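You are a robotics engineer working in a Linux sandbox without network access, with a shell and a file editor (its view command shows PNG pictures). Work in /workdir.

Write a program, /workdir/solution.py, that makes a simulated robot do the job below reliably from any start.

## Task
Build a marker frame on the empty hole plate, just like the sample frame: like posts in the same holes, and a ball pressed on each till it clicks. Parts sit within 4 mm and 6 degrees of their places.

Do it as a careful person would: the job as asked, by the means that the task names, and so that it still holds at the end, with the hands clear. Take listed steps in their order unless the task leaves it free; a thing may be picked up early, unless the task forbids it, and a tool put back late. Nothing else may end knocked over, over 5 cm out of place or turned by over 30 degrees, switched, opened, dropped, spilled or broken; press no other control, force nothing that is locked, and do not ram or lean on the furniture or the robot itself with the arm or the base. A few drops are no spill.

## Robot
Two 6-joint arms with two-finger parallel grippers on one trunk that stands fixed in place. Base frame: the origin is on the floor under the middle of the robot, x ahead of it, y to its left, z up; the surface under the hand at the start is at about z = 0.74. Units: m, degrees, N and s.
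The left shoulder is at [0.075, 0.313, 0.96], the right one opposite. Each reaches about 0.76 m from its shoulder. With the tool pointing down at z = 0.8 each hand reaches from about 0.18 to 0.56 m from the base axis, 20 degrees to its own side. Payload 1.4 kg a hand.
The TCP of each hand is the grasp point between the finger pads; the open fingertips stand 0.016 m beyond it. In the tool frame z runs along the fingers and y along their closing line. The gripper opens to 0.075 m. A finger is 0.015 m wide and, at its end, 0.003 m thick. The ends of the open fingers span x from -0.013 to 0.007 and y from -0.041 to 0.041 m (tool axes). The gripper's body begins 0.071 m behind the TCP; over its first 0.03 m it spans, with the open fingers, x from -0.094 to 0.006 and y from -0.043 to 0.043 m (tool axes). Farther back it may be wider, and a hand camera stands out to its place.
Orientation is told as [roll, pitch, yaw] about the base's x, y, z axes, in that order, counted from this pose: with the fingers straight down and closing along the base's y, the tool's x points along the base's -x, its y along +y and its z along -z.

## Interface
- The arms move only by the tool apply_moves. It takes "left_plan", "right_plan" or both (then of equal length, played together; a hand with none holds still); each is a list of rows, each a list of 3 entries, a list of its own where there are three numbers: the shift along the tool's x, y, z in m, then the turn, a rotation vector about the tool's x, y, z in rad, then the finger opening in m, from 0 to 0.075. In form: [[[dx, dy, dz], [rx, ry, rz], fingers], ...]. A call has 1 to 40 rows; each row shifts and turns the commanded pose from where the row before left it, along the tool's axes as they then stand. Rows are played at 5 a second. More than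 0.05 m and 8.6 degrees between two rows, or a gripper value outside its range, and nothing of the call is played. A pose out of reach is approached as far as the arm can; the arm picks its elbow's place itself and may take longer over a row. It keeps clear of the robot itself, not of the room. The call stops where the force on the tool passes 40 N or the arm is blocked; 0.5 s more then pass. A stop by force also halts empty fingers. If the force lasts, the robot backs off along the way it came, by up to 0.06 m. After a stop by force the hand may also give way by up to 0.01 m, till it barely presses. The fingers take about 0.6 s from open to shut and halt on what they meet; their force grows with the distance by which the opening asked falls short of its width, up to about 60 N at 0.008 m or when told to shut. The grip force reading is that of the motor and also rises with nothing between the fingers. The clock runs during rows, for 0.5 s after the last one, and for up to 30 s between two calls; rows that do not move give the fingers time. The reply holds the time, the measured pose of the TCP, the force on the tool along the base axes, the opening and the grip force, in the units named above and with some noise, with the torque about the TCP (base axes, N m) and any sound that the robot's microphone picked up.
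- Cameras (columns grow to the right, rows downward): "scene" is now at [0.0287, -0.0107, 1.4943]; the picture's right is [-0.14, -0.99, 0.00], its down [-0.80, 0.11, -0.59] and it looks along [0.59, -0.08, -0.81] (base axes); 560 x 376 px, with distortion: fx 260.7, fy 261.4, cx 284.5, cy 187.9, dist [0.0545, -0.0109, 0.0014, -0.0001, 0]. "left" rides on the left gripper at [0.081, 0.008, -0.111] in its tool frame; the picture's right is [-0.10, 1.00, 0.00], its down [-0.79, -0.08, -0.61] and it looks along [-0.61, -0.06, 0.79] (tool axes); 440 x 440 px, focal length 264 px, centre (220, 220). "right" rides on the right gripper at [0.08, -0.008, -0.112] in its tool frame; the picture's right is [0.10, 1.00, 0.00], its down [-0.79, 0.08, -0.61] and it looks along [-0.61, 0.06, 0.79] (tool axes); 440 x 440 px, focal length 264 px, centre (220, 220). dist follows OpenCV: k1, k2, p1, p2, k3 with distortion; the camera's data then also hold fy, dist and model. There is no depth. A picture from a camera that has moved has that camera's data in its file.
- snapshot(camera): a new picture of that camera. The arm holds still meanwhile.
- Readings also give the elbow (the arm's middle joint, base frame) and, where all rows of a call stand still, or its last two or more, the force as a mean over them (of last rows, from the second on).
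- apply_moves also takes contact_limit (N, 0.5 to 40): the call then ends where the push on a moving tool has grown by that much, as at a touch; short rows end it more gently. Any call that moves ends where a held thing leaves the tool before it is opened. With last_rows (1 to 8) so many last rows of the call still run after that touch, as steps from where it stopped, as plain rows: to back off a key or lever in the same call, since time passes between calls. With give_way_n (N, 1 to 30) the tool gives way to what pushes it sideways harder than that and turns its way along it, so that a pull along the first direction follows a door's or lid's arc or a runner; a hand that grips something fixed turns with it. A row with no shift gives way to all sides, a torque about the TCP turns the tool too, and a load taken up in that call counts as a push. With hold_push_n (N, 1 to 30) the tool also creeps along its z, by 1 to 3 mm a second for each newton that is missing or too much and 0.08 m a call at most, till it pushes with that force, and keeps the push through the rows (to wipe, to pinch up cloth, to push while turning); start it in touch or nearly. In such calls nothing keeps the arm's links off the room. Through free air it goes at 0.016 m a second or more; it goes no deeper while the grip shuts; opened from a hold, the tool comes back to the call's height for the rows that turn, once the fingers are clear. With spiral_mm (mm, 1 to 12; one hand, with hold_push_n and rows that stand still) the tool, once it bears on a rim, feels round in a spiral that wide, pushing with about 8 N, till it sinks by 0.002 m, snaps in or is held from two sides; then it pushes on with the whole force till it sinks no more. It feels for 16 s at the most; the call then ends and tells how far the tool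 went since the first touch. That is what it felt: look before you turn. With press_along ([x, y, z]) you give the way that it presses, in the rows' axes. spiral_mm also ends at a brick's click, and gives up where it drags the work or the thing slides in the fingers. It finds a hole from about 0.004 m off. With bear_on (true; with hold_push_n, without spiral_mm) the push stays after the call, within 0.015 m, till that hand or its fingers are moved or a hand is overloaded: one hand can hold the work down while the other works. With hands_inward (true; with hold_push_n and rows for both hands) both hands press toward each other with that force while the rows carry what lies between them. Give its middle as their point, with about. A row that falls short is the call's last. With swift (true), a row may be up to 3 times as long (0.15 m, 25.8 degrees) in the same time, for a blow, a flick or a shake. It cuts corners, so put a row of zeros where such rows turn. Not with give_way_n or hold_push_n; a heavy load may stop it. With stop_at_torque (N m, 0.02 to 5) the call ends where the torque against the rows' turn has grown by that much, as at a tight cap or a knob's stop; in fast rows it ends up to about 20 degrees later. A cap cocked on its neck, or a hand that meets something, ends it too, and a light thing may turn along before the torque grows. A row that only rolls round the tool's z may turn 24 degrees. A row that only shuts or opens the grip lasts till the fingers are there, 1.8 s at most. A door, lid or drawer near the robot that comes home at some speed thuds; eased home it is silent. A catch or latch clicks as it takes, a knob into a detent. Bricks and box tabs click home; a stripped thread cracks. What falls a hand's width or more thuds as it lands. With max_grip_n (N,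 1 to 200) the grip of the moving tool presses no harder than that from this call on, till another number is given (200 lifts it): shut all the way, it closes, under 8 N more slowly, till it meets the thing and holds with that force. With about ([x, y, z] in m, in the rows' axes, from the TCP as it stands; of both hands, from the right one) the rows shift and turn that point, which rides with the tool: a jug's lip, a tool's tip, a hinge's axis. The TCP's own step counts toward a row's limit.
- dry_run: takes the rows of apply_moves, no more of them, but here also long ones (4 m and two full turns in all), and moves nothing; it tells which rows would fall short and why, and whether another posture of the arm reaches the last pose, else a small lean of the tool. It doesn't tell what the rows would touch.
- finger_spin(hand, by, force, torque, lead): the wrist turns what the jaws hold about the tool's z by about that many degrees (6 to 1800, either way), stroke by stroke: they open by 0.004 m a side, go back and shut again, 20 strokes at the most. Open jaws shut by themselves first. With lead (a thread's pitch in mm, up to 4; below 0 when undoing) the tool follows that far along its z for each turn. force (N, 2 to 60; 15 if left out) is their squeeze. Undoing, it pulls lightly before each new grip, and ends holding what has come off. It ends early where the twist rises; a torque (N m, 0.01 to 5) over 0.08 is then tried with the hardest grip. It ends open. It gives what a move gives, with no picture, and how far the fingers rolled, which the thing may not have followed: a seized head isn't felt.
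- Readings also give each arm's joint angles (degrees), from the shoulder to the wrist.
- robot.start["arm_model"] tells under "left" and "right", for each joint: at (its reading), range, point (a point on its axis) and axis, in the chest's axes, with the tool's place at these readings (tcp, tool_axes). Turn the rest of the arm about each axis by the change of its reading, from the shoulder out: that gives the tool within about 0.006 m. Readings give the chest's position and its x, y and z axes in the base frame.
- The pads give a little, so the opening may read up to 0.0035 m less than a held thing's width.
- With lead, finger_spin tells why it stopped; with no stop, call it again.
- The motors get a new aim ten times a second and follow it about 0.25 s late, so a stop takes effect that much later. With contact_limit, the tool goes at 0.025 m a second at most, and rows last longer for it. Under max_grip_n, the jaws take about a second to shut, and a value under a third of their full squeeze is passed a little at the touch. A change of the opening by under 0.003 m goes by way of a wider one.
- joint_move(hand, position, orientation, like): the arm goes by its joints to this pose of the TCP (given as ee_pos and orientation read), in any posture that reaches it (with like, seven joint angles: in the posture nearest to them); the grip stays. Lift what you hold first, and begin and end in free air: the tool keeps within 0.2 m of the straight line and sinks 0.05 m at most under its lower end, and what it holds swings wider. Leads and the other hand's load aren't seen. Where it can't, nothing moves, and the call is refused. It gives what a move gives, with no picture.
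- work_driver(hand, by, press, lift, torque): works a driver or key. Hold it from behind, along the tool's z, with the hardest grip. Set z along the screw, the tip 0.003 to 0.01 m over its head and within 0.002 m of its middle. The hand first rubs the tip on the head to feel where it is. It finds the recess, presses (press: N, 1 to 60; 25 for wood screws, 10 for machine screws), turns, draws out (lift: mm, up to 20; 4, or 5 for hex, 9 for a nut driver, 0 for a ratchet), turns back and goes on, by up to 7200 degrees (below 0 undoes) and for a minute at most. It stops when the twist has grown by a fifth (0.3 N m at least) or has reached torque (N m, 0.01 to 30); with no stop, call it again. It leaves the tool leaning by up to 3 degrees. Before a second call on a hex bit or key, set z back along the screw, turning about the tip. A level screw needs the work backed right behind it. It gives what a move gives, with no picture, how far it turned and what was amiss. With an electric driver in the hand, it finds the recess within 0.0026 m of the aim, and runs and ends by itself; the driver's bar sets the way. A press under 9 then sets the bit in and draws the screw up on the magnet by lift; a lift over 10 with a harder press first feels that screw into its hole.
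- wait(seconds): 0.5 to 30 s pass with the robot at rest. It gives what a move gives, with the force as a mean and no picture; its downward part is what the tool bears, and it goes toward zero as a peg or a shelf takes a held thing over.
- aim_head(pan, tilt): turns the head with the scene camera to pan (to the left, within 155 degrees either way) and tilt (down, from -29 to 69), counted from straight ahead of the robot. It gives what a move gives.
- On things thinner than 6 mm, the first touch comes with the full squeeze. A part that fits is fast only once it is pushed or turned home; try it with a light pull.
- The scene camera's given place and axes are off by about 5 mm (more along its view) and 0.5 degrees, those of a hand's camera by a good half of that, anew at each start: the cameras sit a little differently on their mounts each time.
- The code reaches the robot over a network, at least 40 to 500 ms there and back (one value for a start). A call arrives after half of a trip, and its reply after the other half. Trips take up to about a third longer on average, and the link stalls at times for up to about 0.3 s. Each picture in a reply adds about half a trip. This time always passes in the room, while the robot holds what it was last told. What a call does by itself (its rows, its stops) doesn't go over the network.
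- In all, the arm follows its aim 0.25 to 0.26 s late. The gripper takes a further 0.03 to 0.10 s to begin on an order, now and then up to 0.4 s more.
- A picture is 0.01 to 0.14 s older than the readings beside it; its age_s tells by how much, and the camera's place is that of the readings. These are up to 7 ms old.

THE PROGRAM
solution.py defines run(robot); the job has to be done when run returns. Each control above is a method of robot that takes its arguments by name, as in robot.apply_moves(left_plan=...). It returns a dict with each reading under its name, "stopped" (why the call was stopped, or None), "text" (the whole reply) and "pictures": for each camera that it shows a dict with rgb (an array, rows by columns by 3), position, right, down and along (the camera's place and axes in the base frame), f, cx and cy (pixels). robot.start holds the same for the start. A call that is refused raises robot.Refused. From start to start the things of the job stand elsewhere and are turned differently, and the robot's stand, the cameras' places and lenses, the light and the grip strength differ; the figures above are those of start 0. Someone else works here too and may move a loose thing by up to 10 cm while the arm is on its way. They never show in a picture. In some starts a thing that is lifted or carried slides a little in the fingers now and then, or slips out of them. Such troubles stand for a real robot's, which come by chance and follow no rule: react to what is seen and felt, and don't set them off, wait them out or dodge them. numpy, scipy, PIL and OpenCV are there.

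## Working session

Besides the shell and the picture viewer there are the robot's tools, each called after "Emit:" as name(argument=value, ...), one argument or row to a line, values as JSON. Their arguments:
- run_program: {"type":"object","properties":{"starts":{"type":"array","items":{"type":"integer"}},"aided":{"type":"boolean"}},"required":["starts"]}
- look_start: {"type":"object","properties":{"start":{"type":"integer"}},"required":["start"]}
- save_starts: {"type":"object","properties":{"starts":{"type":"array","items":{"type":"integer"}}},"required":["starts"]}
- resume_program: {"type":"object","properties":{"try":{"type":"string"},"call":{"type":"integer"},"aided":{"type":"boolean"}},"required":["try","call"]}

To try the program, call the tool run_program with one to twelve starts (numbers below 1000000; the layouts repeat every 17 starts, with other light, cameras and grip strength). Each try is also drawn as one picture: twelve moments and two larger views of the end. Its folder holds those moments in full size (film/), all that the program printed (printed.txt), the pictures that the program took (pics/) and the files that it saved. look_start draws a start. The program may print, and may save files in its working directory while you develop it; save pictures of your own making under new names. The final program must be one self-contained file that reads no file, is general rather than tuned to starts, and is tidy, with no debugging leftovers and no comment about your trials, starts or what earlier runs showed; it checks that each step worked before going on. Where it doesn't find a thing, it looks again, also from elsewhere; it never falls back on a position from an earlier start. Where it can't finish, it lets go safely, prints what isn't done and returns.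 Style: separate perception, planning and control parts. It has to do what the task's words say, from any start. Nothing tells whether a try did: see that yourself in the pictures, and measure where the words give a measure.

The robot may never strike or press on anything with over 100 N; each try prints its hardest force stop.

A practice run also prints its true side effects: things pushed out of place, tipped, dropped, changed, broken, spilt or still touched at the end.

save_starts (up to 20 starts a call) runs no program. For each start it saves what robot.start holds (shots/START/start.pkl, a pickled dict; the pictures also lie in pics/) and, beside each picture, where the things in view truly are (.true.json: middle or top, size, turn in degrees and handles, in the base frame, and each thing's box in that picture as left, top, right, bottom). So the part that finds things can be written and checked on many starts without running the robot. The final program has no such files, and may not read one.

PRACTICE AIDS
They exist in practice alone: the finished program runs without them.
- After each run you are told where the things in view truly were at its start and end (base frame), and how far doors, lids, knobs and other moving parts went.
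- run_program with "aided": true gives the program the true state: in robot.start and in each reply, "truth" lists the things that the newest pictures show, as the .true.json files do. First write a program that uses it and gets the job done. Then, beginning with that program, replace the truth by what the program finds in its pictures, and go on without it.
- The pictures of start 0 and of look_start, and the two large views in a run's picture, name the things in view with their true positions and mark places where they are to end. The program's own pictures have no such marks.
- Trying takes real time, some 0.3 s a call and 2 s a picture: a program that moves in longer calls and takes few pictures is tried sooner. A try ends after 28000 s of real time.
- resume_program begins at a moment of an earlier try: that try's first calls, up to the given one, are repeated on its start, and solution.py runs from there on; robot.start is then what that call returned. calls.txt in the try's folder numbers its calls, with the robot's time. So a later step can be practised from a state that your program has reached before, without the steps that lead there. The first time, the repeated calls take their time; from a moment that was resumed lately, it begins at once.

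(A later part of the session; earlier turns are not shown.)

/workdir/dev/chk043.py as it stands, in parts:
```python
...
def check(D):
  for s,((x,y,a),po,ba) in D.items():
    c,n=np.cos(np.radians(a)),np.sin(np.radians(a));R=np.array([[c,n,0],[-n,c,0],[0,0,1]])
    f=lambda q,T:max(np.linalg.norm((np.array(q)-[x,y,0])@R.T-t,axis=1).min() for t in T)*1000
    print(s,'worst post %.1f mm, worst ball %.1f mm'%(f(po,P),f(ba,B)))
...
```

```bash
cd /workdir && cat > dev/chk047.py <<'E'
from chk043 import check
check({
1200:((.485,.077,93),[(.527,.158,.77),(.534,.009,.77),(.482,.056,.779),(.427,.154,.779),(.434,.004,.788),(.429,.104,.788)],[(.434,.004,.838),(.427,.154,.82),(.534,.008,.802),(.527,.158,.802),(.482,.057,.82),(.429,.104,.838)]),
1201:((.555,.087,-83),[(.5,.152,.77),(.519,.003,.77),(.556,.109,.779),(.619,.016,.779),(.599,.165,.788),(.612,.065,.788)],[(.519,.003,.802),(.5,.152,.802),(.556,.109,.82),(.599,.165,.838),(.619,.016,.82),(.612,.065,.838)]),
1202:((.54,.004,-89),[(.495,-.075,.77),(.494,.075,.77),(.544,.025,.779),(.595,-.074,.779),(.595,-.024,.788),(.593,.076,.788)],[(.595,-.074,.82),(.593,.076,.838),(.595,-.024,.838),(.495,-.075,.802),(.544,.025,.82),(.494,.075,.802)]),
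1203:((.353,.034,65),[(.429,.086,.77),(.365,-.05,.77),(.338,.128,.779),(.341,.016,.779),(.274,-.008,.788),(.317,.083,.788)],[(.338,.128,.82),(.341,.016,.82),(.317,.083,.838),(.429,.086,.802),(.274,-.008,.838),(.366,-.05,.802)]),
1204:((.553,-.088,-89),[(.509,-.169,.77),(.506,-.018,.77),(.609,-.166,.779),(.557,-.068,.779),(.608,-.116,.788),(.606,-.016,.788)],[(.609,-.166,.82),(.606,-.016,.838),(.506,-.018,.802),(.608,-.116,.838),(.557,-.068,.82),(.509,-.169,.802)]),
1205:((.494,.068,31),[(.457,-.008,.77),(.585,.069,.77),(.534,.155,.779),(.474,.06,.779),(.405,.078,.788),(.491,.129,.788)],[(.474,.06,.82),(.405,.078,.838),(.585,.069,.802),(.534,.155,.82),(.492,.129,.838),(.457,-.008,.802)]),
1206:((.534,.016,-90),[(.489,-.064,.77),(.488,.086,.77),(.538,.037,.779),(.589,-.063,.779),(.588,.087,.788),(.588,-.013,.788)],[(.588,.087,.838),(.589,-.063,.82),(.488,.086,.802),(.489,-.064,.802),(.588,-.013,.838),(.538,.037,.82)]),
1207:((.501,.048,-36),[(.417,.053,.77),(.538,-.036,.77),(.486,.064,.779),(.597,.045,.779),(.476,.133,.788),(.556,.075,.788)],[(.556,.074,.838),(.538,-.036,.802),(.476,.133,.838),(.417,.053,.802),(.486,.064,.82),(.597,.045,.82)]),
1208:((.435,-.064,37),[(.406,-.144,.77),(.526,-.054,.77),(.466,.026,.779),(.416,-.074,.779),(.426,-.004,.788),(.346,-.064,.788)],[(.346,-.064,.838),(.526,-.054,.802),(.466,.026,.82),(.406,-.144,.802),(.426,-.004,.838),(.416,-.074,.82)]),
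1209:((.395,0,173),[(.471,.036,.77),(.323,.055,.77),(.415,-.007,.779),(.31,-.044,.779),(.359,-.051,.788),(.459,-.063,.788)],[(.459,-.063,.838),(.323,.055,.802),(.359,-.05,.838),(.31,-.044,.82),(.471,.036,.802),(.415,-.007,.82)]),
1210:((.406,-.125,-14),[(.472,-.188,.77),(.326,-.153,.77),(.495,-.091,.779),(.387,-.116,.779),(.35,-.056,.788),(.447,-.079,.788)],[(.387,-.116,.82),(.495,-.091,.82),(.35,-.056,.838),(.472,-.188,.802),(.447,-.08,.838),(.326,-.153,.802)]),
1211:((.624,.07,88),[(.667,-.003,.77),(.674,.147,.77),(.62,.049,.779),(.573,.151,.779),(.572,.101,.788),(.568,.001,.788)],[(.674,.147,.802),(.572,.101,.838),(.574,.151,.82),(.567,.001,.838),(.667,-.003,.802),(.62,.049,.82)]),
})
E
cd dev && python3 chk047.py; cmp ../solution.py final_047.py && echo same
```

```text
1200 worst post 1.1 mm, worst ball 1.2 mm
1201 worst post 1.3 mm, worst ball 1.3 mm
1202 worst post 1.5 mm, worst ball 1.5 mm
1203 worst post 0.9 mm, worst ball 1.3 mm
1204 worst post 1.4 mm, worst ball 1.4 mm
1205 worst post 0.6 mm, worst ball 1.0 mm
1206 worst post 1.4 mm, worst ball 1.4 mm
1207 worst post 0.8 mm, worst ball 0.8 mm
1208 worst post 0.8 mm, worst ball 0.8 mm
1209 worst post 1.1 mm, worst ball 1.0 mm
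1210 worst post 1.0 mm, worst ball 1.0 mm
1211 worst post 1.3 mm, worst ball 1.3 mm
same
```

Emit:
run_program(
  starts=[1212,1213,1214,1215,1216,1228],
)

```text
start 1212: the program ran to its end; ended at 777 s after 430 calls; force stops 0; side effects: none; picture: runs/048_start1212/film.png
truly, at the start (base frame, m): hole plate middle [0.531, 0.088, 0.75], turned -85.0 degrees; short post middle [0.656, 0.112, 0.765], turned 112.0 degrees; short post middle [0.489, 0.421, 0.765], turned 137.0 degrees; medium post middle [0.437, 0.329, 0.779], turned -108.0 degrees; medium post middle [0.498, 0.354, 0.779], turned -108.0 degrees; long post middle [0.472, 0.274, 0.788], turned -108.0 degrees; long post middle [0.485, 0.314, 0.788], turned -108.0 degrees; marker ball middle [0.429, -0.232, 0.768], turned -156.0 degrees; marker ball middle [0.614, -0.2, 0.756], turned -98.0 degrees; marker ball middle [0.491, -0.281, 0.756], turned 158.0 degrees; marker ball middle [0.416, 0.091, 0.756], turned 83.0 degrees; marker ball middle [0.405, -0.035, 0.751], turned -79.0 degrees; marker ball middle [0.629, -0.154, 0.756], turned -169.0 degrees; post holder middle [0.461, 0.321, 0.75], turned -108.0 degrees; ball holder middle [0.434, -0.17, 0.748], turned -82.0 degrees
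truly, at the end (base frame, m): hole plate middle [0.531, 0.088, 0.75], turned -85.0 degrees; short post middle [0.492, 0.005, 0.77], turned 105.0 degrees; short post middle [0.479, 0.155, 0.77], turned 101.0 degrees; medium post middle [0.533, 0.109, 0.779], turned -130.0 degrees; medium post middle [0.591, 0.014, 0.779], turned -78.0 degrees; long post middle [0.579, 0.164, 0.788], turned 176.0 degrees; long post middle [0.587, 0.064, 0.788], turned -136.0 degrees; marker ball middle [0.492, 0.005, 0.802], turned -131.0 degrees; marker ball middle [0.479, 0.155, 0.802], turned -81.0 degrees; marker ball middle [0.587, 0.064, 0.838], turned -159.0 degrees; marker ball middle [0.533, 0.109, 0.82], turned 95.0 degrees; marker ball middle [0.579, 0.164, 0.838], turned 56.0 degrees; marker ball middle [0.591, 0.014, 0.82], turned -139.0 degrees; post holder middle [0.461, 0.321, 0.75], turned -108.0 degrees; ball holder middle [0.434, -0.17, 0.748], turned -82.0 degrees
The frame is complete.

start 1213: the program ran to its end; ended at 773 s after 412 calls; force stops 0; side effects: none; picture: runs/048_start1213/film.png
truly, at the start (base frame, m): hole plate middle [0.555, 0.048, 0.75], turned -95.0 degrees; short post middle [0.62, 0.238, 0.765], turned 6.0 degrees; short post middle [0.408, 0.008, 0.765], turned 49.0 degrees; medium post middle [0.472, 0.288, 0.779], turned -74.0 degrees; medium post middle [0.508, 0.342, 0.779], turned -74.0 degrees; long post middle [0.532, 0.261, 0.788], turned -74.0 degrees; long post middle [0.52, 0.301, 0.788], turned -74.0 degrees; marker ball middle [0.43, 0.166, 0.756], turned 20.0 degrees; marker ball middle [0.487, -0.288, 0.756], turned 118.0 degrees; marker ball middle [0.555, -0.268, 0.756], turned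 105.0 degrees; marker ball middle [0.401, 0.066, 0.756], turned -26.0 degrees; marker ball middle [0.538, -0.133, 0.768], turned 93.0 degrees; marker ball middle [0.622, -0.127, 0.756], turned -178.0 degrees; post holder middle [0.496, 0.294, 0.75], turned -74.0 degrees; ball holder middle [0.525, -0.19, 0.748], turned -90.0 degrees
truly, at the end (base frame, m): hole plate middle [0.555, 0.048, 0.75], turned -95.0 degrees; short post middle [0.502, -0.027, 0.77], turned -24.0 degrees; short post middle [0.515, 0.122, 0.77], turned 66.0 degrees; medium post middle [0.561, 0.068, 0.779], turned -97.0 degrees; medium post middle [0.602, -0.036, 0.779], turned -85.0 degrees; long post middle [0.615, 0.113, 0.788], turned -91.0 degrees; long post middle [0.606, 0.014, 0.788], turned -80.0 degrees; marker ball middle [0.561, 0.068, 0.82], turned 15.0 degrees; marker ball middle [0.602, -0.036, 0.82], turned 154.0 degrees; marker ball middle [0.503, -0.027, 0.802], turned 57.0 degrees; marker ball middle [0.515, 0.122, 0.802], turned -14.0 degrees; marker ball middle [0.615, 0.113, 0.838], turned 116.0 degrees; marker ball middle [0.606, 0.014, 0.838], turned -166.0 degrees; post holder middle [0.495, 0.294, 0.75], turned -74.0 degrees; ball holder middle [0.525, -0.19, 0.748], turned -90.0 degrees
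The frame is complete.

start 1214: the program ran to its end; ended at 989 s after 518 calls; force stops 0; side effects: none; picture: runs/048_start1214/film.png
truly, at the start (base frame, m): hole plate middle [0.431, 0.03, 0.75], turned -178.0 degrees; short post middle [0.405, 0.277, 0.765], turned 18.0 degrees; short post middle [0.448, 0.299, 0.765], turned -92.0 degrees; medium post middle [0.524, 0.222, 0.779], turned -115.0 degrees; medium post middle [0.587, 0.24, 0.779], turned -115.0 degrees; long post middle [0.552, 0.163, 0.788], turned -115.0 degrees; long post middle [0.569, 0.202, 0.788], turned -115.0 degrees; marker ball middle [0.487, -0.056, 0.752], turned 81.0 degrees; marker ball middle [0.525, -0.106, 0.756], turned 104.0 degrees; marker ball middle [0.586, -0.145, 0.756], turned 75.0 degrees; marker ball middle [0.618, -0.288, 0.756], turned 50.0 degrees; marker ball middle [0.636, -0.232, 0.756], turned -62.0 degrees; marker ball middle [0.346, -0.119, 0.756], turned -1.0 degrees; ball holder middle [0.419, -0.14, 0.748], turned -81.0 degrees
truly, at the end (base frame, m): hole plate middle [0.431, 0.03, 0.75], turned -178.0 degrees; short post middle [0.5, 0.079, 0.77], turned -6.0 degrees; short post middle [0.35, 0.073, 0.77], turned -134.0 degrees; medium post middle [0.452, 0.027, 0.779], turned -138.0 degrees; medium post middle [0.354, -0.026, 0.779], turned -139.0 degrees; long post middle [0.504, -0.021, 0.788], turned -168.0 degrees; long post middle [0.404, -0.025, 0.788], turned 168.0 degrees; marker ball middle [0.5, 0.079, 0.802], turned 25.0 degrees; marker ball middle [0.35, 0.073, 0.802], turned 133.0 degrees; marker ball middle [0.404, -0.025, 0.838], turned 93.0 degrees; marker ball middle [0.452, 0.027, 0.82],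 turned 86.0 degrees; marker ball middle [0.504, -0.021, 0.838], turned -39.0 degrees; marker ball middle [0.354, -0.026, 0.82], turned 31.0 degrees; ball holder middle [0.419, -0.14, 0.748], turned -81.0 degrees; post holder middle [0.546, 0.212, 0.75], turned -115.0 degrees
something is in the way of the right hand
the ball has moved
The frame is complete.

start 1215: the program ran to its end; ended at 701 s after 390 calls; force stops 0; side effects: none; picture: runs/048_start1215/film.png
truly, at the start (base frame, m): hole plate middle [0.546, -0.042, 0.75], turned -91.0 degrees; short post middle [0.44, 0.317, 0.765], turned -148.0 degrees; short post middle [0.402, 0.329, 0.765], turned 112.0 degrees; medium post middle [0.474, 0.198, 0.779], turned -122.0 degrees; medium post middle [0.539, 0.207, 0.779], turned -122.0 degrees; long post middle [0.494, 0.135, 0.788], turned -122.0 degrees; long post middle [0.517, 0.171, 0.788], turned -122.0 degrees; marker ball middle [0.419, -0.054, 0.756], turned -118.0 degrees; marker ball middle [0.435, -0.255, 0.756], turned -164.0 degrees; marker ball middle [0.626, -0.274, 0.756], turned 155.0 degrees; marker ball middle [0.564, -0.375, 0.756], turned -124.0 degrees; marker ball middle [0.447, -0.19, 0.756], turned -54.0 degrees; marker ball middle [0.521, -0.249, 0.768], turned -68.0 degrees; post holder middle [0.495, 0.184, 0.75], turned -122.0 degrees; ball holder middle [0.535, -0.263, 0.748], turned -92.0 degrees
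truly, at the end (base frame, m): hole plate middle [0.546, -0.042, 0.75], turned -91.0 degrees; short post middle [0.501, 0.03, 0.77], turned 175.0 degrees; short post middle [0.499, -0.12, 0.77], turned 58.0 degrees; medium post middle [0.598, -0.122, 0.779], turned -152.0 degrees; medium post middle [0.55, -0.021, 0.779], turned -140.0 degrees; long post middle [0.599, -0.071, 0.788], turned -140.0 degrees; long post middle [0.601, 0.028, 0.788], turned -158.0 degrees; marker ball middle [0.501, 0.03, 0.802], turned -111.0 degrees; marker ball middle [0.599, -0.072, 0.838], turned -122.0 degrees; marker ball middle [0.599, -0.122, 0.82], turned 178.0 degrees; marker ball middle [0.55, -0.021, 0.82], turned -88.0 degrees; marker ball middle [0.601, 0.028, 0.838], turned -30.0 degrees; marker ball middle [0.498, -0.12, 0.802], turned -50.0 degrees; ball holder middle [0.535, -0.263, 0.748], turned -92.0 degrees; post holder middle [0.495, 0.183, 0.75], turned -122.0 degrees
The frame is complete.

start 1216: the program ran to its end; ended at 791 s after 438 calls; force stops 0; side effects: none; picture: runs/048_start1216/film.png
truly, at the start (base frame, m): hole plate middle [0.459, 0.076, 0.75], turned 0.0 degrees; short post middle [0.657, 0.291, 0.765], turned -54.0 degrees; short post middle [0.689, 0.188, 0.765], turned 109.0 degrees; medium post middle [0.515, 0.251, 0.779], turned -85.0 degrees; medium post middle [0.561, 0.297, 0.779], turned -85.0 degrees; long post middle [0.568, 0.213, 0.788], turned -85.0 degrees; long post middle [0.564, 0.255, 0.788], turned -85.0 degrees; marker ball middle [0.438, -0.306, 0.756], turned 91.0 degrees; marker ball middle [0.44, -0.18, 0.756], turned -43.0 degrees; marker ball middle [0.558, -0.314, 0.756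], turned 87.0 degrees; marker ball middle [0.644, 0.007, 0.756], turned 94.0 degrees; marker ball middle [0.413, -0.038, 0.756], turned -121.0 degrees; ball holder middle [0.513, -0.161, 0.748], turned -114.0 degrees; post holder middle [0.54, 0.253, 0.75], turned -85.0 degrees
truly, at the end (base frame, m): hole plate middle [0.459, 0.076, 0.75], turned 0.0 degrees; short post middle [0.538, 0.029, 0.77], turned -89.0 degrees; short post middle [0.388, 0.03, 0.77], turned 86.0 degrees; medium post middle [0.438, 0.08, 0.779], turned -106.0 degrees; medium post middle [0.539, 0.129, 0.779], turned -37.0 degrees; long post middle [0.388, 0.13, 0.788], turned -101.0 degrees; long post middle [0.488, 0.129, 0.788], turned -61.0 degrees; marker ball middle [0.538, 0.029, 0.802], turned 127.0 degrees; marker ball middle [0.388, 0.03, 0.802], turned 23.0 degrees; marker ball middle [0.438, 0.08, 0.82], turned 135.0 degrees; marker ball middle [0.388, 0.13, 0.838], turned -154.0 degrees; marker ball middle [0.539, 0.129, 0.82], turned 95.0 degrees; marker ball middle [0.489, 0.129, 0.838], turned -98.0 degrees; post holder middle [0.537, 0.252, 0.75], turned -84.0 degrees; ball holder middle [0.513, -0.161, 0.748], turned -114.0 degrees
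The frame is complete.

start 1228: the program ran to its end; ended at 973 s after 520 calls; force stops 0; side effects: none; picture: runs/048_start1228/film.png
truly, at the start (base frame, m): hole plate middle [0.658, 0.059, 0.75], turned 95.0 degrees; short post middle [0.578, 0.273, 0.765], turned 83.0 degrees; short post middle [0.539, 0.285, 0.765], turned 159.0 degrees; medium post middle [0.425, 0.261, 0.779], turned -77.0 degrees; medium post middle [0.464, 0.314, 0.779], turned -77.0 degrees; long post middle [0.483, 0.232, 0.788], turned -77.0 degrees; long post middle [0.474, 0.273, 0.788], turned -77.0 degrees; marker ball middle [0.459, -0.132, 0.768], turned 74.0 degrees; marker ball middle [0.583, -0.235, 0.756], turned -31.0 degrees; marker ball middle [0.465, -0.004, 0.756], turned 177.0 degrees; marker ball middle [0.686, -0.18, 0.756], turned 92.0 degrees; marker ball middle [0.482, -0.224, 0.756], turned -28.0 degrees; marker ball middle [0.512, -0.267, 0.756], turned 97.0 degrees; post holder middle [0.449, 0.267, 0.75], turned -77.0 degrees
truly, at the end (base frame, m): hole plate middle [0.627, 0.062, 0.75], turned 88.0 degrees; short post middle [0.67, -0.011, 0.77], turned -11.0 degrees; short post middle [0.675, 0.139, 0.77], turned 148.0 degrees; medium post middle [0.622, 0.041, 0.779], turned -100.0 degrees; medium post middle [0.576, 0.143, 0.779], turned -33.0 degrees; long post middle [0.574, 0.093, 0.788], turned -95.0 degrees; long post middle [0.57, -0.007, 0.788], turned -77.0 degrees; marker ball middle [0.676, 0.139, 0.802], turned 104.0 degrees; marker ball middle [0.622, 0.041, 0.82], turned -8.0 degrees; marker ball middle [0.576, 0.143, 0.82], turned 177.0 degrees; marker ball middle [0.574, 0.093, 0.838], turned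 116.0 degrees; marker ball middle [0.67, -0.011, 0.802], turned 2.0 degrees; marker ball middle [0.57, -0.007, 0.838], turned 122.0 degrees; post holder middle [0.449, 0.267, 0.75], turned -77.0 degrees; ball holder middle [0.503, -0.122, 0.748], turned -85.0 degrees
The frame is complete.
```

```bash
cd /workdir && cmp solution.py dev/final_047.py && echo same && wc -l solution.py && python3 -m py_compile solution.py && echo compiles && cat dev/chk043.py | head -80 && ls -d */ && ls -dt runs/* tries/* 2>/dev/null | head -25
```

```text
same
2710 solution.py
compiles
import numpy as np
D={
1105:((.501,.048,-36),[(.417,.052,.77),(.538,-.036,.77),(.597,.045,.779),(.486,.064,.779),(.475,.133,.788),(.556,.074,.788)],[(.556,.074,.838),(.538,-.036,.802),(.475,.133,.838),(.487,.063,.82),(.417,.053,.802),(.597,.045,.82)]),
1106:((.435,-.064,37),[(.406,-.144,.77),(.526,-.054,.77),(.466,.026,.779),(.416,-.074,.779),(.346,-.064,.788),(.426,-.004,.788)],[(.416,-.074,.82),(.526,-.054,.802),(.466,.026,.82),(.406,-.144,.802),(.347,-.063,.838),(.426,-.004,.838)]),
1107:((.395,0,173),[(.471,.036,.77),(.323,.055,.77),(.415,-.007,.779),(.309,-.044,.779),(.359,-.05,.788),(.458,-.063,.788)],[(.459,-.063,.838),(.359,-.05,.838),(.415,-.007,.82),(.309,-.044,.82),(.471,.036,.802),(.323,.055,.802)]),
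1108:((.406,-.125,-14),[(.472,-.188,.77),(.326,-.153,.77),(.496,-.091,.779),(.387,-.116,.779),(.35,-.056,.788),(.447,-.079,.788)],[(.387,-.116,.82),(.496,-.091,.82),(.35,-.056,.838),(.472,-.188,.802),(.447,-.079,.838),(.326,-.153,.802)]),
1109:((.622,.066,87),[(.664,-.007,.77),(.672,.143,.77),(.617,.045,.779),(.572,.148,.779),(.569,.098,.788),(.564,-.002,.788)],[(.672,.143,.802),(.617,.045,.82),(.572,.148,.82),(.569,.098,.838),(.664,-.007,.802),(.564,-.002,.838)]),
1110:((.531,.088,-85),[(.492,.006,.77),(.479,.155,.77),(.533,.109,.779),(.591,.014,.779),(.587,.064,.788),(.579,.164,.788)],[(.492,.006,.802),(.591,.014,.82),(.479,.155,.802),(.579,.164,.838),(.587,.064,.838),(.533,.109,.82)]),
1111:((.555,.048,-95),[(.502,-.027,.77),(.515,.122,.77),(.561,.068,.779),(.602,-.036,.779),(.615,.114,.788),(.606,.014,.788)],[(.561,.068,.82),(.606,.014,.838),(.502,-.027,.802),(.515,.122,.802),(.615,.114,.838),(.602,-.036,.82)]),
1112:((.431,.03,-178),[(.5,.079,.77),(.35,.073,.77),(.354,-.026,.779),(.451,.027,.779),(.503,-.021,.788),(.403,-.025,.788)],[(.354,-.027,.82),(.403,-.025,.838),(.503,-.021,.838),(.451,.027,.82),(.5,.079,.802),(.35,.073,.802)]),
1113:((.546,-.042,-91),[(.501,.03,.77),(.499,-.12,.77),(.598,-.122,.779),(.55,-.021,.779),(.599,-.072,.788),(.601,.028,.788)],[(.501,.03,.802),(.599,-.072,.838),(.599,-.122,.82),(.55,-.021,.82),(.601,.028,.838),(.499,-.12,.802)]),
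1114:((.459,.076,0),[(.538,.03,.77),(.388,.03,.77),(.438,.079,.779),(.538,.13,.779),(.388,.13,.788),(.488,.13,.788)],[(.388,.03,.802),(.488,.13,.838),(.438,.079,.82),(.388,.13,.838),(.538,.03,.802),(.538,.13,.82)]),
1115:((.485,.077,93),[(.527,.158,.77),(.534,.008,.77),(.482,.056,.779),(.427,.154,.779),(.434,.004,.788),(.43,.104,.788)],[(.434,.004,.838),(.427,.154,.82),(.43,.104,.838),(.534,.009,.802),(.482,.056,.82),(.527,.158,.802)]),
1116:((.555,.087,-83),[(.5,.152,.77),(.519,.003,.77),(.556,.109,.779),(.619,.016,.779),(.599,.165,.788),(.612,.065,.788)],[(.519,.003,.802),(.5,.152,.802),(.599,.165,.838),(.556,.109,.82),(.619,.016,.82),(.612,.065,.838)]),
}
P=np.array([(.079,-.046,.77),(-.071,-.046,.77),(-.021,.004,.779),(.079,.054,.779),(-.071,.054,.788),(.029,.054,.788)])
B=P.copy();B[:,2]=[.802,.802,.82,.82,.838,.838]
def check(D):
  for s,((x,y,a),po,ba) in D.items():
    c,n=np.cos(np.radians(a)),np.sin(np.radians(a));R=np.array([[c,n,0],[-n,c,0],[0,0,1]])
    f=lambda q,T:max(np.linalg.norm((np.array(q)-[x,y,0])@R.T-t,axis=1).min() for t in T)*1000
    print(s,'worst post %.1f mm, worst ball %.1f mm'%(f(po,P),f(ba,B)))
if __name__=='__main__': check(D)
__pycache__/
dev/
pics/
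runs/
shots/
src/
start0/
runs/048_start1214
runs/048_start1228
runs/048_start1213
runs/048_start1216
runs/048_start1212
runs/048_start1215
runs/047_start1208
runs/047_start1211
runs/047_start1202
runs/047_start1203
runs/047_start1204
runs/047_start1206
runs/047_start1200
runs/047_start1210
runs/047_start1205
runs/047_start1209
runs/047_start1201
runs/047_start1207
runs/046_start1194
runs/046_start1126
runs/046_start1119
runs/046_start1118
runs/045_start1160
runs/045_start1177
runs/045_start1143
```

```bash
cd /workdir && grep -nE "open\(|pickle|truth|imwrite|np\.save|np\.load|TODO|DEBUG|start [0-9]|trial" solution.py | head -20; grep -nE "^(import|from) " solution.py; sed -n 1,40p solution.py
```

```text
961:        def gaps(trial):
962:            points = np.vstack([piece[1] for piece in outline(view.eye, placed(trial), viewpoint)])
963:            fringe = 0.15 * trial[5] - GLOW if guess.kind is BALL else COLOUR_FRINGE + 0.3 * trial[5]
966:        def misfit(trial):
967:            gap = gaps(trial)
969:            return np.concatenate([softened / (0.2 * np.sqrt(good.sum() / 8)), trial])
5:from where its motors say.  Every part is then picked, measured in the fingers,
11:from dataclasses import dataclass, field, replace
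12:from functools import cached_property, lru_cache, partial
14:import cv2
15:import numpy as np
16:from scipy.optimize import least_squares, linear_sum_assignment
17:from scipy.spatial.transform import Rotation
"""Build a marker frame on the empty hole plate, like the sample frame.

The head camera tells roughly where things are.  The hand cameras measure them
exactly; the white rings of the plate also show how far each hand truly is
from where its motors say.  Every part is then picked, measured in the fingers,
lined up over its hole or stud and pressed home, and the result is looked at.

Sections: geometry, things, kinematics, perception, planning, control, the job.
Lengths are in metres and angles in radians.
"""
from dataclasses import dataclass, field, replace
from functools import cached_property, lru_cache, partial

import cv2
import numpy as np
from scipy.optimize import least_squares, linear_sum_assignment
from scipy.spatial.transform import Rotation

# =============================================================================
# Geometry
# =============================================================================

MM = 0.001
DEG = np.pi / 180
UP = np.array([0.0, 0.0, 1.0])
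X, Y, Z = range(3)


def score_of(scored):
    return scored[0]


def norm(v):
    return np.linalg.norm(v, axis=-1)


def unit(v):
    return v / np.maximum(norm(v), 1e-12)[..., None]
```

```bash
cd /workdir && ls runs/048_start1214 && for s in 1212 1213 1214 1215 1216 1228; do echo "== $s"; tail -n 6 runs/048_start$s/printed.txt; done; ls runs/048_start1214/film | head -30; ls runs | tail -30
```

```text
calls.txt
film
film.png
pics
printed.txt
solution.py
== 1212
The frame is complete.
== 1213
The frame is complete.
== 1214
something is in the way of the right hand
the ball has moved
The frame is complete.
== 1215
The frame is complete.
== 1216
The frame is complete.
== 1228
The frame is complete.
00_0s.png
01_33s.png
02_86s.png
03_149s.png
04_225s.png
05_324s.png
06_454s.png
07_533s.png
08_636s.png
09_750s.png
10_845s.png
11_989s.png
044_start1135
044_start1136
044_start1137
044_start1138
045_start1126
045_start1143
045_start1160
045_start1177
046_start1118
046_start1119
046_start1126
046_start1194
047_start1200
047_start1201
047_start1202
047_start1203
047_start1204
047_start1205
047_start1206
047_start1207
047_start1208
047_start1209
047_start1210
047_start1211
048_start1212
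048_start1213
048_start1214
048_start1215
048_start1216
048_start1228
```

```bash
cd /workdir && ls runs/048_start1214/pics | sed 's/^[0-9]*_//' | sort | uniq -c; tail -n 3 runs/048_start1214/calls.txt | cut -c1-300; ls -ld --time-style=full-iso runs/046_* runs/047_* runs/048_* | awk '{print $7,$9}'; ls -l --time-style=full-iso dev/final_047.py solution.py; for d in runs/047_* runs/048_*; do cmp -s $d/solution.py solution.py || echo "differs $d"; done; ls -t dev | head -10
```

```text
     74 left.json
     74 left.png
     70 right.json
     70 right.png
     26 scene.json
     26 scene.png
516 980.9 s snapshot
517 988.3 s apply_moves
518 989.2 s joint_move
05:16:20.140422791 runs/046_start1118
05:20:09.004432444 runs/046_start1119
05:22:22.108438059 runs/046_start1126
05:23:52.044441852 runs/046_start1194
05:45:00.748495364 runs/047_start1200
05:44:00.036492803 runs/047_start1201
05:46:10.152498291 runs/047_start1202
05:46:05.632498100 runs/047_start1203
05:46:02.948497987 runs/047_start1204
05:44:38.868494441 runs/047_start1205
05:45:35.044496810 runs/047_start1206
05:42:47.272489734 runs/047_start1207
05:48:52.112505122 runs/047_start1208
05:44:38.124494409 runs/047_start1209
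05:44:48.664494854 runs/047_start1210
05:47:47.732502407 runs/047_start1211
06:07:50.320553130 runs/048_start1212
06:08:09.408553935 runs/048_start1213
06:14:01.656568792 runs/048_start1214
06:06:59.744550997 runs/048_start1215
06:08:04.692553736 runs/048_start1216
06:12:29.144564890 runs/048_start1228
-rw-r--r-- 1 agent agent 123912 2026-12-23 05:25:22.348999112 +0000 dev/final_047.py
-rw-r--r-- 1 agent agent 123912 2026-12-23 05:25:21.721036493 +0000 solution.py
chk047.py
final_047.py
src_v10
final_solution.py
main.py
e52.py
t_slide.py
__pycache__
v
e51.py
```

Emit:
run_program(
  starts=[3400,3401,3402,3403,3404,3405,3406,3407,3408,3409],
)

```text
start 3400: the program ran to its end; ended at 754 s after 390 calls; force stops 0; side effects: none; picture: runs/049_start3400/film.png
truly, at the start (base frame, m): hole plate middle [0.501, 0.048, 0.75], turned -36.0 degrees; short post middle [0.348, 0.238, 0.765], turned -143.0 degrees; short post middle [0.47, 0.349, 0.765], turned -22.0 degrees; medium post middle [0.473, 0.251, 0.779], turned -87.0 degrees; medium post middle [0.521, 0.295, 0.779], turned -87.0 degrees; long post middle [0.525, 0.211, 0.788], turned -87.0 degrees; long post middle [0.523, 0.253, 0.788], turned -87.0 degrees; marker ball middle [0.408, -0.104, 0.756], turned 20.0 degrees; marker ball middle [0.518, -0.107, 0.756], turned -175.0 degrees; marker ball middle [0.636, -0.2, 0.756], turned 129.0 degrees; marker ball middle [0.409, -0.27, 0.756], turned -151.0 degrees; marker ball middle [0.532, -0.297, 0.756], turned -126.0 degrees; marker ball middle [0.431, -0.174, 0.756], turned -30.0 degrees; post holder middle [0.498, 0.252, 0.75], turned -87.0 degrees; ball holder middle [0.525, -0.19, 0.748], turned -90.0 degrees
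truly, at the end (base frame, m): hole plate middle [0.501, 0.048, 0.75], turned -36.0 degrees; short post middle [0.417, 0.052, 0.77], turned -167.0 degrees; short post middle [0.538, -0.036, 0.77], turned -64.0 degrees; medium post middle [0.486, 0.063, 0.779], turned -110.0 degrees; medium post middle [0.597, 0.045, 0.779], turned -58.0 degrees; long post middle [0.476, 0.133, 0.788], turned -65.0 degrees; long post middle [0.556, 0.075, 0.788], turned -105.0 degrees; marker ball middle [0.556, 0.075, 0.838], turned 45.0 degrees; marker ball middle [0.538, -0.036, 0.802], turned 132.0 degrees; marker ball middle [0.476, 0.133, 0.838], turned 165.0 degrees; marker ball middle [0.486, 0.063, 0.82], turned -116.0 degrees; marker ball middle [0.417, 0.052, 0.802], turned -78.0 degrees; marker ball middle [0.597, 0.045, 0.82], turned 5.0 degrees; post holder middle [0.498, 0.252, 0.75], turned -87.0 degrees; ball holder middle [0.525, -0.19, 0.748], turned -90.0 degrees
The frame is complete.

start 3401: the program ran to its end; ended at 912 s after 436 calls; force stops 0; side effects: none; picture: runs/049_start3401/film.png
truly, at the start (base frame, m): hole plate middle [0.435, -0.064, 0.75], turned 37.0 degrees; short post middle [0.339, 0.226, 0.765], turned -83.0 degrees; short post middle [0.695, 0.077, 0.765], turned 48.0 degrees; medium post middle [0.499, 0.182, 0.779], turned -79.0 degrees; medium post middle [0.54, 0.232, 0.779], turned -79.0 degrees; long post middle [0.555, 0.15, 0.788], turned -79.0 degrees; long post middle [0.548, 0.191, 0.788], turned -79.0 degrees; marker ball middle [0.409, -0.234, 0.756], turned 143.0 degrees; marker ball middle [0.614, 0.007, 0.756], turned 144.0 degrees; marker ball middle [0.642, -0.282, 0.756], turned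 -94.0 degrees; marker ball middle [0.427, -0.373, 0.756], turned 178.0 degrees; marker ball middle [0.483, -0.352, 0.768], turned 137.0 degrees; marker ball middle [0.52, -0.195, 0.755], turned 61.0 degrees; ball holder middle [0.509, -0.293, 0.748], turned -96.0 degrees; post holder middle [0.523, 0.186, 0.75], turned -79.0 degrees
truly, at the end (base frame, m): hole plate middle [0.435, -0.064, 0.75], turned 37.0 degrees; short post middle [0.406, -0.144, 0.77], turned -96.0 degrees; short post middle [0.526, -0.054, 0.77], turned 25.0 degrees; medium post middle [0.466, 0.026, 0.779], turned -115.0 degrees; medium post middle [0.416, -0.074, 0.779], turned -121.0 degrees; long post middle [0.426, -0.004, 0.788], turned -103.0 degrees; long post middle [0.346, -0.064, 0.788], turned -86.0 degrees; marker ball middle [0.346, -0.064, 0.838], turned 172.0 degrees; marker ball middle [0.526, -0.054, 0.802], turned 138.0 degrees; marker ball middle [0.466, 0.026, 0.82], turned -34.0 degrees; marker ball middle [0.416, -0.074, 0.82], turned -133.0 degrees; marker ball middle [0.426, -0.003, 0.838], turned -176.0 degrees; marker ball middle [0.406, -0.144, 0.802], turned 147.0 degrees; ball holder middle [0.509, -0.293, 0.748], turned -96.0 degrees; post holder middle [0.523, 0.186, 0.75], turned -79.0 degrees
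The frame is complete.

start 3402: the program ran to its end; ended at 723 s after 373 calls; force stops 0; side effects: none; picture: runs/049_start3402/film.png
truly, at the start (base frame, m): hole plate middle [0.395, 0.0, 0.75], turned 173.0 degrees; short post middle [0.57, 0.095, 0.765], turned -63.0 degrees; short post middle [0.389, 0.15, 0.765], turned -135.0 degrees; medium post middle [0.404, 0.254, 0.779], turned -65.0 degrees; medium post middle [0.432, 0.313, 0.779], turned -65.0 degrees; long post middle [0.467, 0.237, 0.788], turned -65.0 degrees; long post middle [0.449, 0.275, 0.788], turned -65.0 degrees; marker ball middle [0.618, -0.139, 0.756], turned -52.0 degrees; marker ball middle [0.446, -0.214, 0.756], turned 100.0 degrees; marker ball middle [0.509, -0.316, 0.756], turned 146.0 degrees; marker ball middle [0.49, 0.125, 0.756], turned -116.0 degrees; marker ball middle [0.627, 0.025, 0.756], turned 179.0 degrees; marker ball middle [0.574, -0.276, 0.756], turned 61.0 degrees; post holder middle [0.427, 0.264, 0.75], turned -65.0 degrees; ball holder middle [0.525, -0.19, 0.748], turned -90.0 degrees
truly, at the end (base frame, m): hole plate middle [0.395, 0.0, 0.75], turned 173.0 degrees; short post middle [0.323, 0.055, 0.77], turned -106.0 degrees; short post middle [0.471, 0.036, 0.77], turned -141.0 degrees; medium post middle [0.415, -0.007, 0.779], turned -117.0 degrees; medium post middle [0.31, -0.044, 0.779], turned -148.0 degrees; long post middle [0.359, -0.051, 0.788], turned -84.0 degrees; long post middle [0.459, -0.063, 0.788], turned -95.0 degrees; marker ball middle [0.459, -0.063, 0.838], turned -40.0 degrees; marker ball middle [0.323, 0.055, 0.802], turned 141.0 degrees; marker ball middle [0.359, -0.05, 0.838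], turned -178.0 degrees; marker ball middle [0.31, -0.044, 0.82], turned -141.0 degrees; marker ball middle [0.471, 0.036, 0.802], turned 160.0 degrees; marker ball middle [0.415, -0.007, 0.82], turned 145.0 degrees; post holder middle [0.426, 0.264, 0.75], turned -65.0 degrees; ball holder middle [0.525, -0.19, 0.748], turned -90.0 degrees
The frame is complete.

start 3403: the program ran to its end; ended at 875 s after 478 calls; force stops 0; side effects: none; picture: runs/049_start3403/film.png
truly, at the start (base frame, m): hole plate middle [0.406, -0.125, 0.75], turned -14.0 degrees; short post middle [0.559, -0.111, 0.765], turned -168.0 degrees; short post middle [0.573, 0.086, 0.765], turned 152.0 degrees; medium post middle [0.406, 0.101, 0.779], turned -98.0 degrees; medium post middle [0.461, 0.136, 0.779], turned -98.0 degrees; long post middle [0.449, 0.052, 0.788], turned -98.0 degrees; long post middle [0.455, 0.094, 0.788], turned -98.0 degrees; marker ball middle [0.636, -0.067, 0.756], turned 159.0 degrees; marker ball middle [0.454, -0.274, 0.756], turned 67.0 degrees; marker ball middle [0.433, -0.402, 0.756], turned 163.0 degrees; marker ball middle [0.603, -0.013, 0.756], turned 148.0 degrees; marker ball middle [0.666, -0.185, 0.751], turned -1.0 degrees; ball holder middle [0.579, -0.33, 0.748], turned -80.0 degrees; post holder middle [0.431, 0.098, 0.75], turned -98.0 degrees
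truly, at the end (base frame, m): hole plate middle [0.406, -0.125, 0.75], turned -14.0 degrees; short post middle [0.472, -0.188, 0.77], turned -163.0 degrees; short post middle [0.326, -0.153, 0.77], turned 134.0 degrees; medium post middle [0.496, -0.091, 0.779], turned -111.0 degrees; medium post middle [0.386, -0.116, 0.779], turned -117.0 degrees; long post middle [0.35, -0.056, 0.788], turned -94.0 degrees; long post middle [0.447, -0.079, 0.788], turned -75.0 degrees; marker ball middle [0.387, -0.116, 0.82], turned 153.0 degrees; marker ball middle [0.496, -0.091, 0.82], turned 139.0 degrees; marker ball middle [0.326, -0.153, 0.802], turned 92.0 degrees; marker ball middle [0.35, -0.056, 0.838], turned -143.0 degrees; marker ball middle [0.447, -0.079, 0.838], turned 134.0 degrees; marker ball middle [0.472, -0.188, 0.802], turned -62.0 degrees; ball holder middle [0.579, -0.33, 0.748], turned -80.0 degrees; post holder middle [0.431, 0.098, 0.75], turned -98.0 degrees
The frame is complete.

start 3404: the program ran to its end; ended at 1083 s after 517 calls; force stops 0; side effects: none; picture: runs/049_start3404/film.png
truly, at the start (base frame, m): hole plate middle [0.658, 0.059, 0.75], turned 95.0 degrees; short post middle [0.578, 0.273, 0.765], turned 83.0 degrees; short post middle [0.539, 0.285, 0.765], turned 159.0 degrees; medium post middle [0.425, 0.261, 0.779], turned -77.0 degrees; medium post middle [0.464, 0.314, 0.779], turned -77.0 degrees; long post middle [0.483, 0.232, 0.788], turned -77.0 degrees; long post middle [0.474, 0.273, 0.788], turned -77.0 degrees; marker ball middle [0.459, -0.132, 0.768], turned 74.0 degrees; marker ball middle [0.583, -0.235, 0.756], turned -31.0 degrees; marker ball middle [0.465, -0.004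, 0.756], turned 177.0 degrees; marker ball middle [0.686, -0.18, 0.756], turned 92.0 degrees; marker ball middle [0.482, -0.224, 0.756], turned -28.0 degrees; marker ball middle [0.512, -0.267, 0.756], turned 97.0 degrees; post holder middle [0.449, 0.267, 0.75], turned -77.0 degrees
truly, at the end (base frame, m): hole plate middle [0.623, 0.07, 0.75], turned 87.0 degrees; short post middle [0.666, -0.003, 0.77], turned -12.0 degrees; short post middle [0.674, 0.147, 0.77], turned 148.0 degrees; medium post middle [0.618, 0.049, 0.779], turned 136.0 degrees; medium post middle [0.574, 0.152, 0.779], turned -23.0 degrees; long post middle [0.571, 0.102, 0.788], turned -94.0 degrees; long post middle [0.566, 0.002, 0.788], turned -77.0 degrees; marker ball middle [0.674, 0.147, 0.802], turned 104.0 degrees; marker ball middle [0.571, 0.102, 0.838], turned 4.0 degrees; marker ball middle [0.574, 0.152, 0.82], turned -159.0 degrees; marker ball middle [0.566, 0.002, 0.838], turned 111.0 degrees; marker ball middle [0.666, -0.003, 0.802], turned -4.0 degrees; marker ball middle [0.618, 0.049, 0.82], turned 91.0 degrees; post holder middle [0.449, 0.267, 0.75], turned -77.0 degrees; ball holder middle [0.503, -0.122, 0.748], turned -85.0 degrees
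the medium post at B2 has not stayed in place
the medium post is not where it was
The frame is complete.

start 3405: the program ran to its end; ended at 840 s after 460 calls; force stops 0; side effects: none; picture: runs/049_start3405/film.png
truly, at the start (base frame, m): hole plate middle [0.531, 0.088, 0.75], turned -85.0 degrees; short post middle [0.657, 0.112, 0.765], turned 112.0 degrees; short post middle [0.489, 0.421, 0.765], turned 137.0 degrees; medium post middle [0.437, 0.329, 0.779], turned -108.0 degrees; medium post middle [0.498, 0.354, 0.779], turned -108.0 degrees; long post middle [0.472, 0.274, 0.788], turned -108.0 degrees; long post middle [0.485, 0.314, 0.788], turned -108.0 degrees; marker ball middle [0.429, -0.232, 0.768], turned -157.0 degrees; marker ball middle [0.614, -0.2, 0.756], turned -98.0 degrees; marker ball middle [0.491, -0.281, 0.756], turned 158.0 degrees; marker ball middle [0.416, 0.091, 0.756], turned 83.0 degrees; marker ball middle [0.405, -0.035, 0.751], turned -79.0 degrees; marker ball middle [0.629, -0.154, 0.756], turned -169.0 degrees; ball holder middle [0.434, -0.17, 0.748], turned -82.0 degrees; post holder middle [0.461, 0.321, 0.75], turned -108.0 degrees
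truly, at the end (base frame, m): hole plate middle [0.531, 0.088, 0.75], turned -85.0 degrees; short post middle [0.479, 0.155, 0.77], turned 99.0 degrees; medium post middle [0.591, 0.014, 0.779], turned -141.0 degrees; medium post middle [0.533, 0.109, 0.779], turned -130.0 degrees; long post middle [0.587, 0.064, 0.788], turned -164.0 degrees; long post middle [0.578, 0.163, 0.788], turned -154.0 degrees; marker ball middle [0.492, 0.006, 0.802], turned -132.0 degrees; marker ball middle [0.479, 0.155, 0.802], turned -80.0 degrees; marker ball middle [0.587, 0.064, 0.838], turned -154.0 degrees; marker ball middle [0.533, 0.109, 0.82], turned 94.0 degrees; marker ball middle [0.579, 0.163, 0.838], turned 57.0 degrees; marker ball middle [0.591, 0.014, 0.82], turned -140.0 degrees; post holder middle [0.461, 0.321, 0.75], turned -108.0 degrees; ball holder middle [0.434, -0.17, 0.748], turned -82.0 degrees
The frame is complete.

start 3406: the program ran to its end; ended at 1139 s after 592 calls; force stops 0; side effects: none; picture: runs/049_start3406/film.png
truly, at the start (base frame, m): hole plate middle [0.555, 0.048, 0.75], turned -95.0 degrees; short post middle [0.62, 0.238, 0.765], turned 6.0 degrees; short post middle [0.408, 0.008, 0.765], turned 49.0 degrees; medium post middle [0.472, 0.288, 0.779], turned -74.0 degrees; medium post middle [0.508, 0.342, 0.779], turned -74.0 degrees; long post middle [0.532, 0.261, 0.788], turned -74.0 degrees; long post middle [0.52, 0.301, 0.788], turned -74.0 degrees; marker ball middle [0.43, 0.166, 0.756], turned 20.0 degrees; marker ball middle [0.487, -0.288, 0.756], turned 118.0 degrees; marker ball middle [0.401, 0.066, 0.756], turned -26.0 degrees; marker ball middle [0.538, -0.133, 0.768], turned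 93.0 degrees; marker ball middle [0.622, -0.127, 0.756], turned -178.0 degrees; ball holder middle [0.525, -0.19, 0.748], turned -90.0 degrees; post holder middle [0.496, 0.294, 0.75], turned -74.0 degrees
truly, at the end (base frame, m): hole plate middle [0.555, 0.048, 0.75], turned -95.0 degrees; short post middle [0.502, -0.027, 0.77], turned -24.0 degrees; short post middle [0.515, 0.122, 0.77], turned 67.0 degrees; medium post middle [0.561, 0.068, 0.779], turned -98.0 degrees; medium post middle [0.602, -0.036, 0.779], turned -80.0 degrees; long post middle [0.615, 0.113, 0.788], turned -92.0 degrees; long post middle [0.67, 0.029, 0.746], turned -163.0 degrees; marker ball middle [0.615, 0.113, 0.838], turned 20.0 degrees; marker ball middle [0.602, -0.035, 0.82], turned 142.0 degrees; marker ball middle [0.555, -0.268, 0.756], turned 105.0 degrees; marker ball middle [0.515, 0.122, 0.802], turned -14.0 degrees; marker ball middle [0.502, -0.027, 0.802], turned 105.0 degrees; marker ball middle [0.561, 0.068, 0.82], turned -141.0 degrees; post holder middle [0.496, 0.294, 0.75], turned -74.0 degrees; ball holder middle [0.525, -0.19, 0.748], turned -90.0 degrees
the long post at C3 does not show
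Not done: long post at C3, ball at C3.

start 3407: the program ran to its end; ended at 858 s after 450 calls; force stops 0; side effects: none; picture: runs/049_start3407/film.png
truly, at the start (base frame, m): hole plate middle [0.431, 0.03, 0.75], turned -178.0 degrees; short post middle [0.405, 0.277, 0.765], turned 18.0 degrees; short post middle [0.448, 0.299, 0.765], turned -92.0 degrees; medium post middle [0.524, 0.222, 0.779], turned -115.0 degrees; medium post middle [0.587, 0.24, 0.779], turned -115.0 degrees; long post middle [0.552, 0.163, 0.788], turned -115.0 degrees; long post middle [0.569, 0.202, 0.788], turned -115.0 degrees; marker ball middle [0.487, -0.056, 0.752], turned 81.0 degrees; marker ball middle [0.525, -0.106, 0.756], turned 104.0 degrees; marker ball middle [0.586, -0.145, 0.756], turned 75.0 degrees; marker ball middle [0.618, -0.288, 0.756], turned 50.0 degrees; marker ball middle [0.636, -0.232, 0.756], turned -62.0 degrees; marker ball middle [0.346, -0.119, 0.756], turned -1.0 degrees; post holder middle [0.546, 0.212, 0.75], turned -115.0 degrees; ball holder middle [0.419, -0.14, 0.748], turned -81.0 degrees
truly, at the end (base frame, m): hole plate middle [0.431, 0.03, 0.75], turned -178.0 degrees; short post middle [0.5, 0.079, 0.77], turned -6.0 degrees; short post middle [0.35, 0.073, 0.77], turned -129.0 degrees; medium post middle [0.452, 0.027, 0.779], turned -139.0 degrees; medium post middle [0.353, -0.027, 0.779], turned -139.0 degrees; long post middle [0.504, -0.021, 0.788], turned -171.0 degrees; long post middle [0.403, -0.025, 0.788], turned 175.0 degrees; marker ball middle [0.35, 0.073, 0.802], turned -8.0 degrees; marker ball middle [0.403, -0.025, 0.838], turned 115.0 degrees; marker ball middle [0.452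, 0.027, 0.82], turned 82.0 degrees; marker ball middle [0.504, -0.021, 0.838], turned 85.0 degrees; marker ball middle [0.5, 0.079, 0.802], turned -50.0 degrees; marker ball middle [0.353, -0.027, 0.82], turned 23.0 degrees; ball holder middle [0.419, -0.14, 0.748], turned -81.0 degrees; post holder middle [0.546, 0.212, 0.75], turned -115.0 degrees
The frame is complete.

start 3408: the program ran to its end; ended at 858 s after 437 calls; force stops 0; side effects: none; picture: runs/049_start3408/film.png
truly, at the start (base frame, m): hole plate middle [0.546, -0.042, 0.75], turned -91.0 degrees; short post middle [0.44, 0.317, 0.765], turned -148.0 degrees; short post middle [0.402, 0.329, 0.765], turned 112.0 degrees; medium post middle [0.474, 0.198, 0.779], turned -122.0 degrees; medium post middle [0.539, 0.207, 0.779], turned -122.0 degrees; long post middle [0.494, 0.135, 0.788], turned -122.0 degrees; long post middle [0.517, 0.171, 0.788], turned -122.0 degrees; marker ball middle [0.419, -0.054, 0.756], turned -118.0 degrees; marker ball middle [0.435, -0.255, 0.756], turned -164.0 degrees; marker ball middle [0.626, -0.274, 0.756], turned 155.0 degrees; marker ball middle [0.564, -0.375, 0.756], turned -124.0 degrees; marker ball middle [0.447, -0.19, 0.756], turned -54.0 degrees; marker ball middle [0.521, -0.249, 0.768], turned -68.0 degrees; post holder middle [0.495, 0.184, 0.75], turned -122.0 degrees; ball holder middle [0.535, -0.263, 0.748], turned -92.0 degrees
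truly, at the end (base frame, m): hole plate middle [0.546, -0.042, 0.75], turned -91.0 degrees; short post middle [0.501, 0.03, 0.77], turned 175.0 degrees; short post middle [0.499, -0.12, 0.77], turned 64.0 degrees; medium post middle [0.598, -0.122, 0.779], turned -146.0 degrees; medium post middle [0.55, -0.021, 0.779], turned -140.0 degrees; long post middle [0.599, -0.072, 0.788], turned -144.0 degrees; long post middle [0.601, 0.028, 0.788], turned -162.0 degrees; marker ball middle [0.501, 0.03, 0.802], turned -110.0 degrees; marker ball middle [0.599, -0.072, 0.838], turned -121.0 degrees; marker ball middle [0.599, -0.122, 0.82], turned 179.0 degrees; marker ball middle [0.55, -0.021, 0.82], turned -88.0 degrees; marker ball middle [0.601, 0.028, 0.838], turned -30.0 degrees; marker ball middle [0.499, -0.12, 0.802], turned -50.0 degrees; ball holder middle [0.535, -0.263, 0.748], turned -92.0 degrees; post holder middle [0.495, 0.184, 0.75], turned -122.0 degrees
The frame is complete.

start 3409: the program ran to its end; ended at 1019 s after 476 calls; force stops 0; side effects: none; picture: runs/049_start3409/film.png
truly, at the start (base frame, m): hole plate middle [0.459, 0.076, 0.75], turned 0.0 degrees; short post middle [0.657, 0.291, 0.765], turned -54.0 degrees; short post middle [0.689, 0.188, 0.765], turned 109.0 degrees; medium post middle [0.515, 0.251, 0.779], turned -85.0 degrees; medium post middle [0.561, 0.297, 0.779], turned -85.0 degrees; long post middle [0.568, 0.213, 0.788], turned -85.0 degrees; long post middle [0.564, 0.255, 0.788], turned -85.0 degrees; marker ball middle [0.438, -0.306, 0.756], turned 91.0 degrees; marker ball middle [0.44, -0.18, 0.756], turned -43.0 degrees; marker ball middle [0.558, -0.314, 0.756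], turned 87.0 degrees; marker ball middle [0.56, -0.212, 0.751], turned 119.0 degrees; marker ball middle [0.644, 0.007, 0.756], turned 94.0 degrees; marker ball middle [0.413, -0.038, 0.756], turned -121.0 degrees; ball holder middle [0.513, -0.161, 0.748], turned -114.0 degrees; post holder middle [0.54, 0.253, 0.75], turned -85.0 degrees
truly, at the end (base frame, m): hole plate middle [0.459, 0.076, 0.75], turned 0.0 degrees; short post middle [0.538, 0.029, 0.77], turned -87.0 degrees; short post middle [0.388, 0.029, 0.77], turned 85.0 degrees; medium post middle [0.439, 0.08, 0.779], turned -109.0 degrees; medium post middle [0.538, 0.129, 0.779], turned -37.0 degrees; long post middle [0.488, 0.129, 0.788], turned -97.0 degrees; long post middle [0.388, 0.13, 0.788], turned -62.0 degrees; marker ball middle [0.488, 0.129, 0.838], turned 147.0 degrees; marker ball middle [0.439, 0.08, 0.82], turned 22.0 degrees; marker ball middle [0.538, 0.029, 0.802], turned 123.0 degrees; marker ball middle [0.388, 0.13, 0.838], turned -153.0 degrees; marker ball middle [0.538, 0.129, 0.82], turned 94.0 degrees; marker ball middle [0.388, 0.029, 0.802], turned -116.0 degrees; post holder middle [0.539, 0.253, 0.75], turned -85.0 degrees; ball holder middle [0.516, -0.156, 0.748], turned -117.0 degrees
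the right arm was stopped: stopped in row 8 (right hand): the held thing left the tool; the commanded pose is now the measured one
The frame is complete.
```

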